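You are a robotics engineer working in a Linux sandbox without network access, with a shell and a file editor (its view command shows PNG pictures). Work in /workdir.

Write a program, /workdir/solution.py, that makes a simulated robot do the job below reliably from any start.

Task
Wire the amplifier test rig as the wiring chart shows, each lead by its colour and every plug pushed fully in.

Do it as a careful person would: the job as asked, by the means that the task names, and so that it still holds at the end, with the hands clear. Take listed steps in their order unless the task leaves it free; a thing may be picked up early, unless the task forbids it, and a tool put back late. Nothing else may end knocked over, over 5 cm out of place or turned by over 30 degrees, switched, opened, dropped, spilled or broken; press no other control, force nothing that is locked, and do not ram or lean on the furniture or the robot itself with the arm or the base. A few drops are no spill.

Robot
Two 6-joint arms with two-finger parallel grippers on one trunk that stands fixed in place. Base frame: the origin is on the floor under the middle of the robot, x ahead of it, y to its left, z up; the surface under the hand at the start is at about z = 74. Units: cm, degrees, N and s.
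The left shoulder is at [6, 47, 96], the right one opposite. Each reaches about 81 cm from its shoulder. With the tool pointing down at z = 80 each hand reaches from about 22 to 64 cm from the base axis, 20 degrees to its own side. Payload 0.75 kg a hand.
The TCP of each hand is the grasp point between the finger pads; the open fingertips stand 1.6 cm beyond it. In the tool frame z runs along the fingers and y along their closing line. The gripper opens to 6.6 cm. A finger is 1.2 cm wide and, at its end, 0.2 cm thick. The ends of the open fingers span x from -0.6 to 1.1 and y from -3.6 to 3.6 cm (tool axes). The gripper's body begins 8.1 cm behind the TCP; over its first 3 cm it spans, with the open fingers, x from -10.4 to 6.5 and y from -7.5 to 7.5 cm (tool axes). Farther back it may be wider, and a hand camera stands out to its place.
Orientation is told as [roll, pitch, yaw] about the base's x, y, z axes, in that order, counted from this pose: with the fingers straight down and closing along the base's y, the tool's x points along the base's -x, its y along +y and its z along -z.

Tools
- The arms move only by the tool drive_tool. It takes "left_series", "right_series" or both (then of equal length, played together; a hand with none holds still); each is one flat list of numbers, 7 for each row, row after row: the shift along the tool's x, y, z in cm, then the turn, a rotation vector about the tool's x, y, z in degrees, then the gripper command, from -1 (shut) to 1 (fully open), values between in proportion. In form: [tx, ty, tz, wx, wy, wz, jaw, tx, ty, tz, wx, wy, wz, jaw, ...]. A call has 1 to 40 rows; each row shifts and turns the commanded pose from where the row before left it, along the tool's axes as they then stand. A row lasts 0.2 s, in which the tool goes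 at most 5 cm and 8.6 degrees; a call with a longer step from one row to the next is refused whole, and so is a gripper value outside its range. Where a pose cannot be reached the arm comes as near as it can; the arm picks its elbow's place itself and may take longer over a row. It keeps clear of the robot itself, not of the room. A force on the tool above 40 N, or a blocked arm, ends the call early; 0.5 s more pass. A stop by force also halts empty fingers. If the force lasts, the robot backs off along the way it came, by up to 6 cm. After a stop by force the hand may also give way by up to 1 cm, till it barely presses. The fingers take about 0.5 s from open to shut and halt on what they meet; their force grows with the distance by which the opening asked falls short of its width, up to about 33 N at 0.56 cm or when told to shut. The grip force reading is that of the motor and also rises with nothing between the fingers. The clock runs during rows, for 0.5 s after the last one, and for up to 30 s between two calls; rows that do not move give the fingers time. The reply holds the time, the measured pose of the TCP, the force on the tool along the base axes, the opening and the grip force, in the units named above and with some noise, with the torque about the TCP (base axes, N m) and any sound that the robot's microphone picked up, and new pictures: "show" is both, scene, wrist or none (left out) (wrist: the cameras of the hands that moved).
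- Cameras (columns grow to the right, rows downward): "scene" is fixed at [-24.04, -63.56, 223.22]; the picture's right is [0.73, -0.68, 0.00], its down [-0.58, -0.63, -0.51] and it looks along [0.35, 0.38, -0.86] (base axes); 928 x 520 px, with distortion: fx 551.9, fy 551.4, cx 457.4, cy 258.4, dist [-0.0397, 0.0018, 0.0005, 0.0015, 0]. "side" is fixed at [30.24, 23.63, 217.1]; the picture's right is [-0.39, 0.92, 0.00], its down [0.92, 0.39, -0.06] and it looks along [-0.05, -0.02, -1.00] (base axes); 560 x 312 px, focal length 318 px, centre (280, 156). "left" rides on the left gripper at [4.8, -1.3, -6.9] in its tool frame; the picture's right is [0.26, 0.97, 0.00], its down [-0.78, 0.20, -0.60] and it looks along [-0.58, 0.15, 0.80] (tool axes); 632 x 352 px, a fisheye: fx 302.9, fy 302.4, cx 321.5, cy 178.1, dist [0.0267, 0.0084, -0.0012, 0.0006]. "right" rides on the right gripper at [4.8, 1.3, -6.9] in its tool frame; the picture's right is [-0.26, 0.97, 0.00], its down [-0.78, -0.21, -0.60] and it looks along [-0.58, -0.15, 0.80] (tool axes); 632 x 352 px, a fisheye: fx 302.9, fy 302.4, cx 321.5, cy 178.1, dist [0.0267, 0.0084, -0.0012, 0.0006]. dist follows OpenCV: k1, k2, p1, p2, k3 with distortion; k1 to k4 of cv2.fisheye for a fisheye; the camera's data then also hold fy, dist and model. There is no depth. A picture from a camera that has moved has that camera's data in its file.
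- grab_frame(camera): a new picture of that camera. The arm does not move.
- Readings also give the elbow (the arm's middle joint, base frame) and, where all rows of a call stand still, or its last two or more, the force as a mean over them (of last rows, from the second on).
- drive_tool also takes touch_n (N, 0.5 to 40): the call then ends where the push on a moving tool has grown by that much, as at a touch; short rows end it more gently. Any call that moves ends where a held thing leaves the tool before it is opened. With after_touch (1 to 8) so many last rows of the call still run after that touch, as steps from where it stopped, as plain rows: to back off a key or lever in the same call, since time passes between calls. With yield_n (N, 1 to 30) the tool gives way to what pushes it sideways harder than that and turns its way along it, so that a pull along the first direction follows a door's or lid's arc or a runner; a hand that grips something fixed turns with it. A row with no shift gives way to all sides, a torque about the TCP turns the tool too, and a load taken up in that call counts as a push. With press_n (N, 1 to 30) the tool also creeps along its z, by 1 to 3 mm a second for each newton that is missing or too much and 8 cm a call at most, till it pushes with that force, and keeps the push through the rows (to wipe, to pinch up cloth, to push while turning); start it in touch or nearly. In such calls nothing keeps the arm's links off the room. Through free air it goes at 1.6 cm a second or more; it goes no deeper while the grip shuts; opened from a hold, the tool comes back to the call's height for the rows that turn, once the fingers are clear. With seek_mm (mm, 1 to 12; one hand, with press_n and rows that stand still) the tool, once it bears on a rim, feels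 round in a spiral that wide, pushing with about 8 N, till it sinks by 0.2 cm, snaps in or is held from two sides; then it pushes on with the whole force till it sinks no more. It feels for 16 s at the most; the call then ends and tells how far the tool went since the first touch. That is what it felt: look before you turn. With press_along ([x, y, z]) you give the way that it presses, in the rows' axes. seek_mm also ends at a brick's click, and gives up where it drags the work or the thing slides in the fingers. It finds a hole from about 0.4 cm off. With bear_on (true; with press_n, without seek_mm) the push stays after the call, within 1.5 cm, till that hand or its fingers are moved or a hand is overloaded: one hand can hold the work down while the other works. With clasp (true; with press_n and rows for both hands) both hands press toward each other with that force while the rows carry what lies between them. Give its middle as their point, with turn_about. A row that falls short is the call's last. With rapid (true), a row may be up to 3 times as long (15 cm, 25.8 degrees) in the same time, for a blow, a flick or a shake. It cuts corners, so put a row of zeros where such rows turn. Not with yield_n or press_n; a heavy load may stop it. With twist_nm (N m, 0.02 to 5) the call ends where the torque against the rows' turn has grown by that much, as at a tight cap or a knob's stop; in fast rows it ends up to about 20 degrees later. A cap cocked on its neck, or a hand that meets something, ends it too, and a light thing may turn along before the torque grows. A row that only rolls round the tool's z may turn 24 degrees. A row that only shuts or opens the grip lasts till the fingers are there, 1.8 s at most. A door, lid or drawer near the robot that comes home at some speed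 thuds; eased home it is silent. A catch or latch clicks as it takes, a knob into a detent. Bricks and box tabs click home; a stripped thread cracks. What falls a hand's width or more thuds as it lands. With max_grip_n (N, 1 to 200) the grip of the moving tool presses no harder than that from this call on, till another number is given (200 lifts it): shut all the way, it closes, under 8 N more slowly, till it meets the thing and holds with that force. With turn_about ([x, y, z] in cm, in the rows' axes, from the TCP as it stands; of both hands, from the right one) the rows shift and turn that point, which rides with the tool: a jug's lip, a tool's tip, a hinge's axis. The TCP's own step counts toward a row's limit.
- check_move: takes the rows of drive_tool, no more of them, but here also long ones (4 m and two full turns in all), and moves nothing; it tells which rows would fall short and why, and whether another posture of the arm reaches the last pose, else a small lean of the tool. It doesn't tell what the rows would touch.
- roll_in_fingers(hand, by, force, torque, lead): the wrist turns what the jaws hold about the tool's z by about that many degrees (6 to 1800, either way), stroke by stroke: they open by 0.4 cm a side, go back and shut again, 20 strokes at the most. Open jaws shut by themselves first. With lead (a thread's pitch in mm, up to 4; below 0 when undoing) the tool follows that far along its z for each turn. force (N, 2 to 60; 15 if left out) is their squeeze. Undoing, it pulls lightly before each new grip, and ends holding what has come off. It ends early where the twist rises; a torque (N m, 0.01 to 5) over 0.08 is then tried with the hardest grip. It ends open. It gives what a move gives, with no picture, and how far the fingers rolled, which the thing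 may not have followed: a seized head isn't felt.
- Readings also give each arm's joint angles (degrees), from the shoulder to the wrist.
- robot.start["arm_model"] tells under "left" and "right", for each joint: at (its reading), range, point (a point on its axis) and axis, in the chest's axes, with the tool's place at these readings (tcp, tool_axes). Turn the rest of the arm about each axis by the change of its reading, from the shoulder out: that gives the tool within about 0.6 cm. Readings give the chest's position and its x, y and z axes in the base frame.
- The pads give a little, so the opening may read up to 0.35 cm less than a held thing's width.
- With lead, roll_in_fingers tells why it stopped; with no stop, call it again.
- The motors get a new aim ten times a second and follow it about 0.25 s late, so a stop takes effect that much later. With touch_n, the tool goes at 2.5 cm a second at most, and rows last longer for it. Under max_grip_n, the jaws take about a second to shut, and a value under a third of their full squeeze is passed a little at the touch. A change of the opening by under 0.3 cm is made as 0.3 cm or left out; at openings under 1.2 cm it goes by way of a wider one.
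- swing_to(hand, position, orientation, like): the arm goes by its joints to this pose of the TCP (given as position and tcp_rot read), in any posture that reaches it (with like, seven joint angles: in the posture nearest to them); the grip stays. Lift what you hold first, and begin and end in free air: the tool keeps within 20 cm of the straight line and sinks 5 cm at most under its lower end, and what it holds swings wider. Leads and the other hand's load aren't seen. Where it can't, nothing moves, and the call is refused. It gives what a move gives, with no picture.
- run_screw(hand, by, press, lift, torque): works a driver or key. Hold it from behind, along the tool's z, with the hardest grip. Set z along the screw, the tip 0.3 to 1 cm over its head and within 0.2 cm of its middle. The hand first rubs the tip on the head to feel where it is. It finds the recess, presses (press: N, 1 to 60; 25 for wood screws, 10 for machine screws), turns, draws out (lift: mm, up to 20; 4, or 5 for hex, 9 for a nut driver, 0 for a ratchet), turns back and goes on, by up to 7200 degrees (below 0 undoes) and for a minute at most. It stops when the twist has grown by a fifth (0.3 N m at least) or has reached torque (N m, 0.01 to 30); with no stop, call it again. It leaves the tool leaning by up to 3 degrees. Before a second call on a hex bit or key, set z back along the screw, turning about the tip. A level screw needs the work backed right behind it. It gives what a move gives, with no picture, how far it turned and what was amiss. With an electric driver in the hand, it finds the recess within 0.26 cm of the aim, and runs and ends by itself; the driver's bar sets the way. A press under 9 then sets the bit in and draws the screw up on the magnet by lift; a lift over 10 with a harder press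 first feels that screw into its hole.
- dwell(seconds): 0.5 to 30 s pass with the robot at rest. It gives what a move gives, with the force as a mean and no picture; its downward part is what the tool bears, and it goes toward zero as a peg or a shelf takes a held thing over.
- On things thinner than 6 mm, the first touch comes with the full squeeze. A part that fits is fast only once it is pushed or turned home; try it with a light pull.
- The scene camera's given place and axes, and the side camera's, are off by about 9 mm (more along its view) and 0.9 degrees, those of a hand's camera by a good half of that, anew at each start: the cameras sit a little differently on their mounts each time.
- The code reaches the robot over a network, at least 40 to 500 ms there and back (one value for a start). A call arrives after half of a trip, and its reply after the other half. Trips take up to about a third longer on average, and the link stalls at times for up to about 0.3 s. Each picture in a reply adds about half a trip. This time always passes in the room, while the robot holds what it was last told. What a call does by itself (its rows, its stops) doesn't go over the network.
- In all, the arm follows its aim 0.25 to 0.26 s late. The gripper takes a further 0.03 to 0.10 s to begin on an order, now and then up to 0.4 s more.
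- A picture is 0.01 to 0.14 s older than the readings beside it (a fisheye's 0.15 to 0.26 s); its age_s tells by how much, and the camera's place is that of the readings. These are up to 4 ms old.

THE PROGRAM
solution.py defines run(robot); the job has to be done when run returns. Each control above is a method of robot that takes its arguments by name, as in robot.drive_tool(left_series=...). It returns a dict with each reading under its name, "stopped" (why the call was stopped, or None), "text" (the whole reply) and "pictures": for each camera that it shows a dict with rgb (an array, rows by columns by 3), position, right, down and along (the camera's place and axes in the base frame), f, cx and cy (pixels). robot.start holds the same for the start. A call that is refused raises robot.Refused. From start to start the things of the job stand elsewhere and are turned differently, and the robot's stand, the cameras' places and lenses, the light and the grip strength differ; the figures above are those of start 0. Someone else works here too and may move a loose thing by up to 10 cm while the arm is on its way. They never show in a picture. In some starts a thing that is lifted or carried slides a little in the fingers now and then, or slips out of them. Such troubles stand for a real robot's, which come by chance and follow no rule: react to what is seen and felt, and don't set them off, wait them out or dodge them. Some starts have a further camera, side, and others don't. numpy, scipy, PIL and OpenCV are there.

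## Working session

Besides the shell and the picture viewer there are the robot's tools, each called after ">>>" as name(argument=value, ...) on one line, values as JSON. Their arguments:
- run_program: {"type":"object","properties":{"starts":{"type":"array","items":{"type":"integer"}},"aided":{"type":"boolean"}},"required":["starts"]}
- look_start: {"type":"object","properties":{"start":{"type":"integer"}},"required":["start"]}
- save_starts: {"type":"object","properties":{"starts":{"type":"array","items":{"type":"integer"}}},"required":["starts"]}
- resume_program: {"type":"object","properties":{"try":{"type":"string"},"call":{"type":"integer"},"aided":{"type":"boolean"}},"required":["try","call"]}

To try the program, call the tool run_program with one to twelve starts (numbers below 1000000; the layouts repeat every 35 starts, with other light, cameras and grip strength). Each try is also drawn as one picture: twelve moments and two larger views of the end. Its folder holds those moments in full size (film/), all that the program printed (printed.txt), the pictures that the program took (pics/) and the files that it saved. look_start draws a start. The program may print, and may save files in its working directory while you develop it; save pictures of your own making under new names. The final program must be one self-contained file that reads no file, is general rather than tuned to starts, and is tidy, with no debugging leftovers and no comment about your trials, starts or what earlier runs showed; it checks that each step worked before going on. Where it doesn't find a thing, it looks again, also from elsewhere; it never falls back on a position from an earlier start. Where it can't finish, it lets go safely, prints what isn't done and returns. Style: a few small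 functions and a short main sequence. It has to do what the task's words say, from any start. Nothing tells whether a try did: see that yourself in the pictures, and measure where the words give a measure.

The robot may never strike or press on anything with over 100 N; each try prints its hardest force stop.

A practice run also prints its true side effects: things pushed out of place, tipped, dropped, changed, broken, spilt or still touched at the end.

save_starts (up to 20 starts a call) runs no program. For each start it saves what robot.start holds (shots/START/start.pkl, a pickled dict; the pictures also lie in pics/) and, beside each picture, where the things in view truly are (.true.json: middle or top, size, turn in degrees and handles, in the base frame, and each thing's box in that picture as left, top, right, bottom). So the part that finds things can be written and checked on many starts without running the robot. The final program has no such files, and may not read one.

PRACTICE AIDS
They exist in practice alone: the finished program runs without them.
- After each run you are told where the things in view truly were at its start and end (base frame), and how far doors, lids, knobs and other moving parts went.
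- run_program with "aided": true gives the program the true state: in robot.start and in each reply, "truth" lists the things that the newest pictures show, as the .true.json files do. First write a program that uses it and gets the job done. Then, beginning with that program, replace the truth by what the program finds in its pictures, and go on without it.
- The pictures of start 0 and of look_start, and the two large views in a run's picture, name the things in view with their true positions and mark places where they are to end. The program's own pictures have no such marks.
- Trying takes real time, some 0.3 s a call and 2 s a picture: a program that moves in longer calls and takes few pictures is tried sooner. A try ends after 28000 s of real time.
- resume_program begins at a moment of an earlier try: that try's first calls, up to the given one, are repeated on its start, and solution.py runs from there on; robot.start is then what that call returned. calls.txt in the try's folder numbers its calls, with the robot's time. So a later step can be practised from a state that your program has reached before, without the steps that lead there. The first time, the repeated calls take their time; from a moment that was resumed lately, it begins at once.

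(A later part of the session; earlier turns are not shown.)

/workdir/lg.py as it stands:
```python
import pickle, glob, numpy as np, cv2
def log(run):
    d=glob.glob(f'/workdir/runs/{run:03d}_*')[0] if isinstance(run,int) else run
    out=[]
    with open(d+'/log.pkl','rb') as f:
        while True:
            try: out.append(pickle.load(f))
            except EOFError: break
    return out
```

View /workdir/v/a.png

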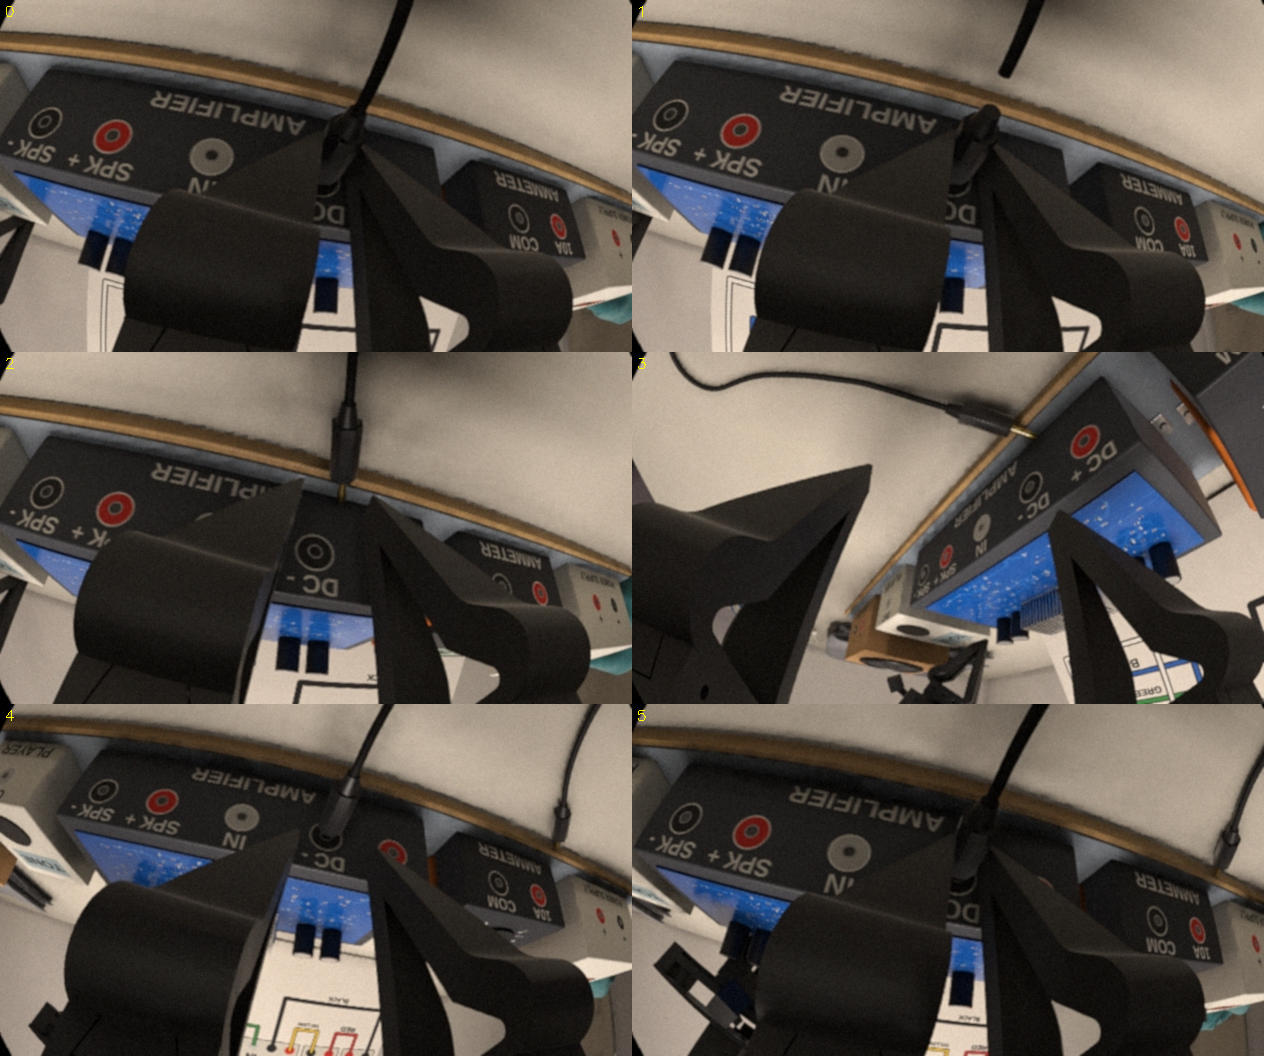

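```bash
cd /workdir && cat b3.py b2.py c1.py | cut -c1-260; cat t9.py t10.py | cut -c1-200 | head -80
```

```text
import pickle,time,sys
exec(open('src/10_geometry.py').read()+open('src/20_edges.py').read())
from lg import log; from mont import mont; from kin import Chain,IDX
np.set_printoptions(precision=2,suppress=True,linewidth=200)
mounts=pickle.load(open('mounts.pkl','rb')); D=pickle.load(open('a2.pkl','rb')); out={}; back={}
for s in (1,7,14,19,33,34,23,10):
    L=log(f'runs/019_start{s}')
    for side in('left','right'):
        ch=Chain(L[0][2]['arm_model'][side]); row=[]; t0=time.time()
        for k in (1,2,3,4,5,6,7,12):
            d=D[s,side,k]
            if d['sc']<55: continue
            r=L[k][2]; v=View(r['pictures'][side],r[side+'_gripper_width']); v.cover_fingers(mounts[s,side]); T=hand(r[side+'_position'],*r[side+'_tcp_rot'])
            G=np.eye(4); G[:3,:3],G[:3,3]=d['R'],d['t']
            f=fit_model(v,RIG_EDGES,inv(G),(1,1,1),(2,2,2,4,4,4))
            q,_=ch.ik(T[:3,3],T[:3,:3],np.radians(r[side+'_joint angles'])[IDX])
            out[s,side,k]=dict(f._asdict(),q=q,ch=ch); row.append(f'{k}:{f.score:3.0f}/{f.share:.2f}')
            for i,u in enumerate(UNITS):
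                e=np.array(line((u[3],u[0],u[2]),(u[3],u[1],u[2]),(1,0,0))); uv,n=project_edges(v,e,f.to_camera); o,w=edge_offsets(v.slopes(1),uv,n,e[:,3],2)
                px=((v.pixels(placed(f.to_camera,e[:,0]+(.01,0,0)))-uv)*n).sum(1)/.01
                if (w>.4).sum()>8 and f.score>150: back.setdefault(i,[]).append(np.median((o/px)[w>.4]))
        print(s,side[0],' '.join(row),round(time.time()-t0,1))
print({i:(np.median(b).round(2),np.std(b).round(2)) for i,b in back.items()})
pickle.dump(out,open('b3.pkl','wb'))
import pickle,time,sys
exec(open('src/10_geometry.py').read()+open('src/20_edges.py').read())
from lg import log; from mont import mont
np.set_printoptions(precision=2,suppress=True,linewidth=200)
mounts=pickle.load(open('mounts.pkl','rb')); Vs=[]
for s in (1,7,14,23,10,33):
    L=log(f'runs/019_start{s}')
    for side in('left','right'):
        for k in (6,11,10):
            r=L[k][2]; v=View(r['pictures'][side],r[side+'_gripper_width']); g=v.lens['rgb'].max(2); v.bright=g>75; v.mount=mounts[s,side]; v.w=1 if k==6 else .5; Vs.append(v)
def mask(v,x):
    v.free=np.ones(v.bright.shape,np.uint8); x=x.reshape(-1,3); tip=[(-.17, 0, 1.6), (.78, 0, 1.6), (.78, .2, 1.6)]
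    for side in(1,-1):
        for part in (np.r_[tip,x[:3]],x):
            c=placed(inv(v.mount), np.add(part, (0, v.opening / 2, 0)) * (1, side, 1))
            mixes = np.concatenate([c * s + c[:, None] * (1 - s) for s in (0, .25, .5)])
            cv2.fillPoly(v.free,[cv2.convexHull(v.pixels(mixes.reshape(-1, 3)).astype(np.int32))],0)
    return v.free==0
def cost(x):
    c=0
    for v in Vs: m=mask(v,x); c+=v.w*(np.count_nonzero((m&v.bright)[110:])-.4*np.count_nonzero((m&~v.bright)[110:]))
    return c
x=np.array([(-1.6, .35, -2.4), (1.5, 0, -2.4), (1.6, 1.95, -2.4),(-3, 1, -6), (1.9, 0, -5), (2, 3.5, -3.4), (2, 4, -5.5), (-2, 4.5, -5)]).ravel(); c=cost(x)
for st in (.8,.4,.4,.2,.2,.1):
    for i in range(len(x)):
        for d in (st,-st):
            while True:
                y=x.copy(); y[i]+=d; k=cost(y)
                if k<c-30: x,c=y,k
                else: break
print(x.reshape(-1,3).round(1).tolist())
ims=[]
for v in Vs[::3][:9]+Vs[1::3][:3]:
    a=v.lens['rgb'][...,::-1].copy(); m=mask(v,x); a[m,2]=np.minimum(a[m,2],150)+80; ims.append(a[::-1,::-1])
mont(ims,3,'v/a.png')
import pickle,time,sys
exec(open('src/10_geometry.py').read()+open('src/20_edges.py').read())
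from kin import *; from lg import log; from mont import mont
mounts=pickle.load(open('mounts.pkl','rb')); X=pickle.load(open('b6.pkl','rb')); out={}
for s,x in X.items():
    L=log(f'runs/019_start{s}')
    for side in('left','right'):
        ch=Chain(L[0][2]['arm_model'][side])
        for k in (1,7,8,9,10,11,12,2,6):
            r=L[k][2]; T=hand(r[side+'_position'],*r[side+'_tcp_rot']); q,_=ch.ik(T[:3,3],T[:3,:3],np.radians(r[side+'_joint angles'])[IDX])
            p,Q,J=ch.fk(q+np.radians(x[4+6*(side=='right'):][:6])); T[:3,:3],T[:3,3]=Q,p
            out[s,side,k]=dict(pic=r['pictures'][side],w=r[side+'_gripper_width'],mount=mounts[s,side],camera=T@mounts[s,side],rig=pose(x[:3],yaw=x[3]),truth=[t for t in r['truth'] if 'plug' in t['name']])
pickle.dump(out,open('c1.pkl','wb'))
ims=[]
for (s,side,k),d in out.items():
    if k==9:
        v=View(d['pic'],d['w']); y0=85 if side=='left' else -38
        P=grid(55-np.arange(400)/10,y0-np.arange(470)/10,[74.55])[:,:,0]; a=sample(v.lens['rgb'],v.pixels(placed(inv(d['camera']),P)))[...,::-1].copy()
        for t in d['truth']: cv2.circle(a,(int((y0-t['centre'][1])*10),int((55-t['centre'][0])*10)),2,(255,0,255),-1)
        ims.append(a)
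mont(ims,4,'v/a.png')
from lg import *; from kin import *; from base import rot
np.set_printoptions(precision=2,suppress=True,linewidth=200)
D=[]
for run,init in ((6,None),(3,None),(10,([38,39,82.],rot(0,-25,0)))):
    L=log(run); S=log(6)[0][2]; ch={s:Chain(S['arm_model'][s]) for s in('left','right')}
    cmd={s:[np.array(L[0][2][s+'_position']),rot(*L[0][2][s+'_tcp_rot'])] for s in ch}
    if init: cmd['left']=[np.array(init[0]),init[1]]
    for n,kw,r in L[1:]:
        if n!='drive_tool': continue
        if r['stopped']: break
        for s in ch:
            if s+'_series' not in kw: continue
            for row in np.reshape(kw[s+'_series'],(-1,7)):
                cmd[s][0]=cmd[s][0]+cmd[s][1]@row[:3]; cmd[s][1]=cmd[s][1]@expm(np.radians(row[3:6]))
            q=np.radians(np.array(r[s+'_joint angles'])[IDX]); p=np.array(r[s+'_position']); R=rot(*r[s+'_tcp_rot'])
            qm,_=ch[s].ik(p,R,q); qc,e=ch[s].ik(*cmd[s],q); J=ch[s].fk(qm)[2]
            F=np.array(r.get(s+'_mean force',r[s+'_ft_force'])); tau=J[:3].T@F/100+J[3:].T@np.array(r[s+'_torque'])
            dq=np.degrees(qm-qc); D.append(np.r_[dq,tau]); print(run,s[0],np.degrees(q).round(0),'dq',dq,'tau',tau)
D=np.array(D)
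import matplotlib; matplotlib.use('Agg'); import matplotlib.pyplot as P
f,a=P.subplots(2,3,figsize=(15,9))
for j in range(6): a.flat[j].plot(D[:,j],D[:,6+j],'.'); a.flat[j].grid(); print(j,np.polyfit(D[:,j],D[:,6+j],1))
P.savefig('v/a.png',dpi=80)
from lg import *; from kin import *; from base import rot,lean
np.set_printoptions(precision=2,suppress=True,linewidth=220)
S=log(6)[0][2]; ch={s:Chain(S['arm_model'][s]) for s in('left','right')}
def series(run,s,init):
    L=log(run); cmd=[np.array(init[0],float),init[1]]; out=[]
    for k,(n,kw,r) in enumerate(L):
        if n!='drive_tool' or s+'_series' not in kw: continue
        for row in np.reshape(kw[s+'_series'],(-1,7)):
            cmd[0]=cmd[0]+cmd[1]@row[:3]; cmd[1]=cmd[1]@expm(np.radians(row[3:6]))
        q=np.radians(np.array(r[s+'_joint angles'])[IDX]); p=np.array(r[s+'_position']); R=rot(*r[s+'_tcp_rot'])
        if r['stopped']: cmd=[p,R]
        qm,_=ch[s].ik(p,R,q); qc,e=ch[s].ik(*cmd,q); J=ch[s].fk(qm)[2]
        F=np.array(r.get(s+'_mean force',r[s+'_ft_force'])); T=np.array(r[s+'_torque'])
        print(run,k,cmd[0],'dq',np.degrees(qm-qc),'F',F,T,'JF',J[:3].T@F/100)
        out.append((np.degrees(qm-qc),F,J))
    return out
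o=series(10,'left',([38,39,82.],rot(0,-25,0)))
print(o[-2][2])
o=series(9,'right',([53.04,4.16,83.63],lean(48,45)))
o=series(9,'left',([47.1,39.1,79.8],rot(0,-25,0)))
```

```bash
cd /workdir && cat b1.py | cut -c1-260; cat runs/018_start0/solution.py | tail -32 | cut -c1-200; cat runs/018_start0/printed.txt | cut -c1-200 | head -50; cat runs/016_start0/solution.py | tail -22 | cut -c1-200; cat runs/016_start0/printed.txt | cut -c1-200 | head -40
```

```text
import pickle,time,sys
exec(open('src/10_geometry.py').read()+open('src/20_edges.py').read())
from lg import log; from mont import mont
np.set_printoptions(precision=2,suppress=True,linewidth=200)
def camera(p):
    T=np.eye(4); T[:3]=np.array([p['right'],p['down'],p['along'],p['position']]).T; return T
g,old=pickle.load(open('a5.pkl','rb')); ims=[]; mounts={}
for s in (1,7,14,19,33,34,23,10):
    L=log(f'runs/019_start{s}')
    for side in('left','right'):
        fits=[];t0=time.time()
        for k in (1,2,7,8,9):
            r=L[k][2]; p=r['pictures'][side]; v=View(p,r[side+'_gripper_width']); guess=inv(camera(p))@hand(r[side+'_position'],*r[side+'_tcp_rot'])
            fits.append(fit_model(v,finger_edges(v.opening),guess,(1.8,1.8,1.8),(.7,.7,.7,.4,.4,.4)))
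        O=np.eye(4); O[:3,:3],O[:3,3]=old[s,side]
        print(s,side[0],round(time.time()-t0,1),' '.join(f"{f[1]:.2f}{placed(O@f[2],(0,0,1.6))-(0,0,1.6)}" for f in fits))
        mounts[s,side]=O
        if s in(14,10):
            for k in (1,5,6):
                r=L[k][2]; v=View(r['pictures'][side],r[side+'_gripper_width']); v.cover_fingers(O); a=r['pictures'][side]['rgb'][...,::-1].copy(); a[v.free==0,2]+=80; ims.append(a[::-1,::-1])
mont(ims,3,'v/a.png'); pickle.dump(mounts,open('mounts.pkl','wb'))
        s.at=np.radians(np.array(m['at'])[IDX]); s.rng=np.radians(np.array(m['range'])[IDX])
        s.pt=np.array(m['point'])[IDX]+chest; s.ax=np.array(m['axis'])[IDX]; s.ax/=np.linalg.norm(s.ax,axis=1,keepdims=True)
        s.tcp=np.array(m['tcp'])+chest; s.R=Rot.from_matrix(np.array(m['tool_axes']).T).as_matrix()
    def fk(s,q):
        R=np.eye(3);t=np.zeros(3);A=[];P=[]
        for a,p,d in zip(s.ax,s.pt,q-s.at):
            A.append(R@a);P.append(R@p+t); E=expm(a*d); t=t+R@(p-E@p); R=R@E
        x=R@s.tcp+t; A=np.array(A)
        return x,R@s.R,np.vstack([np.cross(A,x-np.array(P)).T,A.T])
    def ik(s,p,R,q):
        q=q.copy()
        for _ in range(40):
            x,Q,J=s.fk(q); e=np.r_[p-x,20*logm(R@Q.T)]; J=J*np.array([1,1,1,20,20,20])[:,None]
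            if e@e<1e-8: break
            d=np.linalg.solve(J.T@J+0.05*np.eye(6),J.T@e); q+=d*min(1,0.3/np.abs(d).max())
        return q,np.sqrt(e@e)
K=np.degrees([3.1,3.4,6,1.5,2.5,.6])*100
def give(a,F):
    J=Chain(MODEL[a.side]).fk(np.radians(np.array(a.last[a.side+'_joint angles'])[IDX]))[2]
    d=J@(J[:3].T@F/K); return d[:3],expm(d[3:])
def run(robot):
    global MODEL
    MODEL={'left': {'at': [14.6, -20.49, 0.0, 113.53, -0.08, 87.43, 14.52], 'range': [[-175.0, 175.0], [-104.0, 70.0], [0.0, 0.0], [2.0, 178.0], [-175.0, 175.0], [-105.0, 126.0], [-175.0, 175.0]], 'po
    robot=Rec(robot)
    L=Arm(robot,'left'); L.jaw=-1
    a=(np.array([35.6,9.9,79.3]),rot(0,-25,0))
    d,E=give(L,np.array([16,0,0.])); L.cp=np.array([37.29,10.48,79.96]); L.cR=E@a[1]
    for f in range(19,70,3):
        d,E=give(L,np.array([f,0,0.]))
        r=L.go(a[0]+d,E@a[1],hold=5,show='wrist'); print('   ',f,near(r,L.p),r.get('left_mean force'),r['right_position'],r['right_ft_force'])
        if r['stopped']: break
    L.go(L.cp,hold=2,show='wrist')
left t 112.6 cmd [37.6  10.58 80.08] err [-1.95 -0.29 -0.34] rerr [0.3 1.4 0.2] F [-21.7   9.5   6.5] w 1.02 None
    19 ([36.3, 10.1, 78.2], -87.0, 92) [-22.17, 9.37, 6.79] [50.26, 2.24, 78.14] [9.7, -7.2, 1.9]
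left t 114.6 cmd [37.92 10.69 80.21] err [-2.24 -0.39 -0.47] rerr [ 0.4  1.6 -0.1] F [-23.5   8.3   5.7] w 1.02 None
    22 ([36.3, 10.1, 78.2], -87.0, 92) [-24.57, 8.75, 6.16] [50.26, 2.24, 78.13] [11.0, -5.5, 2.0]
left t 116.7 cmd [38.24 10.8  80.33] err [-2.3  -0.5  -0.57] rerr [ 0.5  1.8 -0.5] F [-28.3  16.    5.6] w 1.02 None
    25 ([36.5, 10.2, 78.3], -88.0, 91) [-27.96, 15.09, 4.41] [50.26, 2.23, 78.13] [12.4, -4.9, 2.4]
left t 118.7 cmd [38.56 10.92 80.46] err [-2.23 -0.55 -0.6 ] rerr [ 0.3  1.3 -0.6] F [-25.3  12.8   3.7] w 1.02 None
    28 ([36.9, 10.2, 78.3], -89.0, 90) [-25.24, 12.36, 3.04] [50.26, 2.24, 78.13] [12.3, -4.3, 2.0]
left t 120.7 cmd [38.86 11.06 80.6 ] err [-2.52 -0.7  -0.75] rerr [ 0.6  1.7 -1.1] F [-28.9  13.3   3.3] w 1.02 None
    31 ([36.9, 10.2, 78.3], -89.0, 90) [-29.47, 14.19, 3.45] [50.26, 2.23, 78.13] [15.0, -2.1, 2.6]
left t 122.8 cmd [39.18 11.17 80.73] err [-2.82 -0.81 -0.88] rerr [ 0.6  2.  -1.3] F [-30.   12.3   1.2] w 1.02 None
    34 ([36.9, 10.2, 78.3], -89.0, 90) [-31.07, 12.03, 3.0] [50.27, 2.23, 78.12] [14.7, -1.8, 2.1]
left t 124.8 cmd [39.5  11.27 80.86] err [-3.07 -0.92 -1.01] rerr [ 0.7  2.2 -1.4] F [-33.4  14.5   2.2] w 1.02 None
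    37 ([36.9, 10.2, 78.3], -89.0, 90) [-33.74, 15.03, 1.9] [50.27, 2.23, 78.12] [15.6, -0.9, 1.9]
left t 126.8 cmd [39.82 11.39 80.99] err [-3.25 -1.02 -1.12] rerr [ 0.5  2.5 -1.4] F [-30.    5.5   1.3] w 1.02 None
    40 ([36.9, 10.2, 78.3], -89.0, 90) [-30.17, 5.99, 1.41] [50.27, 2.23, 78.12] [15.8, -0.9, 2.2]
left t 128.8 cmd [40.14 11.52 81.12] err [-3.5  -1.15 -1.25] rerr [ 0.7  2.6 -1.7] F [-31.4   6.6   0.4] w 1.02 None
    43 ([36.9, 10.2, 78.3], -89.0, 90) [-31.49, 6.41, 0.03] [50.27, 2.23, 78.12] [15.8, -0.3, 2.4]
left t 130.8 cmd [40.45 11.63 81.25] err [-3.62 -1.28 -1.36] rerr [ 0.6  2.8 -2. ] F [-33.4   6.2  -1.7] w 1.02 None
    46 ([37.1, 10.2, 78.3], -90.0, 90) [-32.78, 6.98, -1.88] [50.39, 2.16, 78.12] [19.2, 1.4, 1.1]
left t 132.9 cmd [40.77 11.76 81.39] err [-3.86 -1.39 -1.45] rerr [ 0.8  3.  -2.1] F [-36.3  11.7  -4.1] w 1.02 None
    49 ([37.1, 10.2, 78.3], -90.0, 89) [-35.97, 12.09, -3.57] [50.4, 2.16, 78.11] [18.5, 1.7, 1.9]
left t 134.9 cmd [41.09 11.89 81.52] err [-4.09 -1.53 -1.54] rerr [ 0.9  3.  -2.3] F [-36.6   5.8  -2.1] w 1.02 None
    52 ([37.1, 10.2, 78.3], -90.0, 89) [-35.93, 6.71, -2.45] [50.41, 2.15, 78.1] [19.3, 2.0, 1.4]
left t 136.2 cmd [41.41 12.01 81.66] err [-4.45 -1.66 -1.73] rerr [ 1.1  3.6 -2.8] F [-2.5  3.4  0.6] w 1.02 stopped in row 3 (left hand): the force on the tool passed its limit at 40 N (the readings 
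    55 ([37.1, 10.2, 78.3], -90.0, 90) [-38.97, 9.41, -1.82] [50.44, 2.15, 78.08] [14.5, 14.6, 0.2]
left t 137.6 cmd [41.41 12.01 81.66] err [-4.45 -1.67 -1.72] rerr [ 0.9  3.4 -2.6] F [ 0.2 -0.4  0.3] w 1.02 None
        for k in range(n):
            rows+=list(Rk.T@(p-a.cp)/n)+list(np.degrees(w)/n)+[a.jaw]; Rk=Rk@Rot.from_rotvec(w/n).as_matrix()
        kw[a.side+'_series']=[float(x) for x in rows+([0]*6+[a.jaw])*hold]
    r=A.robot.drive_tool(show=show,**kw)
    for a,p,R in T:
        a.cp,a.cR=p.copy(),R.copy(); a.read(r)
        print(a.side[0],r['time'],'cmd',p.round(2),'err',(a.p-p).round(2),'rerr',np.degrees(Rot.from_matrix(a.R@R.T).as_rotvec()).round(1),'F',r.get(a.side+'_mean force',a.F),'w',r[a.side+'_gripper_wi
        if r['stopped']: a.cp,a.cR=a.p.copy(),a.R.copy()
    return r
def run(robot):
    robot=Rec(robot)
    L=Arm(robot,'left'); L.cp=np.array([49.5,11,83]); L.cR=rot(0,-10,-80)
    Q=Arm(robot,'right')
    both(L,Q,[47,15,92],[45,-45,96])
    L.jaw=Q.jaw=-1
    both(L,Q,[55,37,90],[55,-22,90],rot(0,-15,0),rot(8,-20,0))
    both(L,Q,[64.6,37,87],[64.6,-22,87],hold=1,show='wrist')
    both(L,Q,[64.6,37,80.5],[64.6,-22,80.5],step=1.5,hold=2,show='wrist')
    for x in (63,61,58,55,52,49):
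        both(L,Q,[x,37,80.7],[x,-22,80.7],rot(0,-15*(x-46)/18,0),rot(5,-20*(x-46)/18,0),step=.6,hold=2,show='wrist' if x in(61,49) else 'none'); print(near(L.last,[45,10,78]))
    both(L,Q,[50.5,37,81],[50.5,-22,81])
    both(L,Q,[50.5,37,92],[50.5,-22,92],hold=1,show='both'); print(near(L.last,[35,10,78]))
l 69.1 cmd [47. 15. 92.] err [-0.02 -0.36 -1.19] rerr [0.3 0.7 0.4] F [ 16.1 -12.   -0.3] w 6.59 
r 69.1 cmd [ 45. -45.  96.] err [-0.24 -0.34  0.23] rerr [-0.4 -0.4  0. ] F [-13.   -1.1  -3.3] w 6.59 
l 72.2 cmd [55. 37. 90.] err [-0.29 -0.25 -0.7 ] rerr [-1.   0.9 -0.1] F [ 5.9 -1.2  0. ] w 0.0 
r 72.2 cmd [ 55. -22.  90.] err [-0.29 -0.56 -0.02] rerr [-1.   0.3  0.1] F [-13.8  -6.9   0.1] w 0.0 
l 73.9 cmd [64.6 37.  87. ] err [-0.25 -0.18  0.27] rerr [-0.9  0.1  0.1] F [-23.5   4.6  -1.5] w 0.0 
r 73.9 cmd [ 64.6 -22.   87. ] err [-0.18 -0.01 -0.14] rerr [-0.8 -0.   0.1] F [-23.2  -8.7  -0.6] w 0.0 
l 76.2 cmd [64.6 37.  80.5] err [ 0.18 -0.28  0.75] rerr [-1.1 -0.5  0.1] F [5.41, -0.31, 4.77] w 0.0 
r 76.2 cmd [ 64.6 -22.   80.5] err [ 0.14 -0.03  0.44] rerr [-0.6 -0.3  0.1] F [4.08, 2.0, 4.41] w 0.0 
l 78.2 cmd [63.  37.  80.7] err [ 0.58 -0.22  0.14] rerr [-1.  -1.  -0.2] F [26.02, -3.68, 2.17] w 0.0 
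r 78.2 cmd [ 63.  -22.   80.7] err [ 0.84 -0.56  0.01] rerr [ 0.1 -1.4 -1.3] F [28.91, 11.28, 1.94] w 0.0 
([35.1, 26.8, 74.6], -11.0, 90)
l 80.1 cmd [61.  37.  80.7] err [ 0.5  -0.18  0.25] rerr [-0.8 -1.1 -0.2] F [22.49, -3.29, 2.45] w 0.0 
r 80.1 cmd [ 61.  -22.   80.7] err [ 1.13 -0.79  0.06] rerr [-0.1 -1.5 -1.5] F [26.85, 8.31, 1.76] w 0.0 
([35.1, 26.8, 74.6], -11.0, 90)
l 82.4 cmd [58.  37.  80.7] err [ 0.62 -0.12  0.36] rerr [-0.7 -1.4 -0.3] F [24.2, -4.16, 1.96] w 0.0 
r 82.4 cmd [ 58.  -22.   80.7] err [ 1.19 -0.89  0.2 ] rerr [-0.2 -1.6 -1.5] F [17.79, 3.38, 2.71] w 0.0 
([35.2, 26.7, 74.6], -18.0, 90)
l 84.5 cmd [55.  37.  80.7] err [ 0.68 -0.08  0.39] rerr [-1.  -1.6 -0.1] F [24.61, -3.61, 2.61] w 0.0 
r 84.5 cmd [ 55.  -22.   80.7] err [ 1.46 -0.9   0.29] rerr [-0.1 -1.8 -1.6] F [24.75, 6.5, 2.62] w 0.0 
([35.4, 26.5, 74.6], -29.0, 90)
l 86.6 cmd [52.  37.  80.7] err [ 0.89 -0.06  0.36] rerr [-0.9 -1.5 -0.2] F [22.38, -2.13, 2.08] w 0.0 
r 86.6 cmd [ 52.  -22.   80.7] err [ 1.46 -0.91  0.31] rerr [-0.2 -1.9 -1.5] F [23.3, 5.2, 2.47] w 0.0 
([35.6, 26.2, 74.6], -39.0, 90)
l 88.8 cmd [49.  37.  80.7] err [ 0.85 -0.09  0.42] rerr [-1.1 -1.8 -0.1] F [21.53, -2.28, 2.11] w 0.0 
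r 88.8 cmd [ 49.  -22.   80.7] err [ 1.53 -0.87  0.32] rerr [-0.2 -2.3 -1.6] F [22.68, 4.68, 3.11] w 0.0 
([34.9, 25.8, 74.6], -44.0, 90)
l 89.9 cmd [50.5 37.  81. ] err [-0.31 -0.26  0.23] rerr [-0.8 -0.3 -0. ] F [-14.7   3.    1.6] w 0.0 
r 89.9 cmd [ 50.5 -22.   81. ] err [ 0.03 -0.52 -0.03] rerr [-0.7 -0.6 -0.4] F [-14.2  -8.3   1.2] w 0.0 
l 91.6 cmd [50.5 37.  92. ] err [-0.54 -0.03 -1.53] rerr [-0.3  1.9 -0.1] F [-1.8  0.9 -8.4] w 0.0 
r 91.6 cmd [ 50.5 -22.   92. ] err [-0.15 -0.36 -2.16] rerr [-1.7  1.6 -0.1] F [-0.8  0.  -8.2] w 0.0 
([36.2, 10.2, 78.3], -90.0, 91)
```

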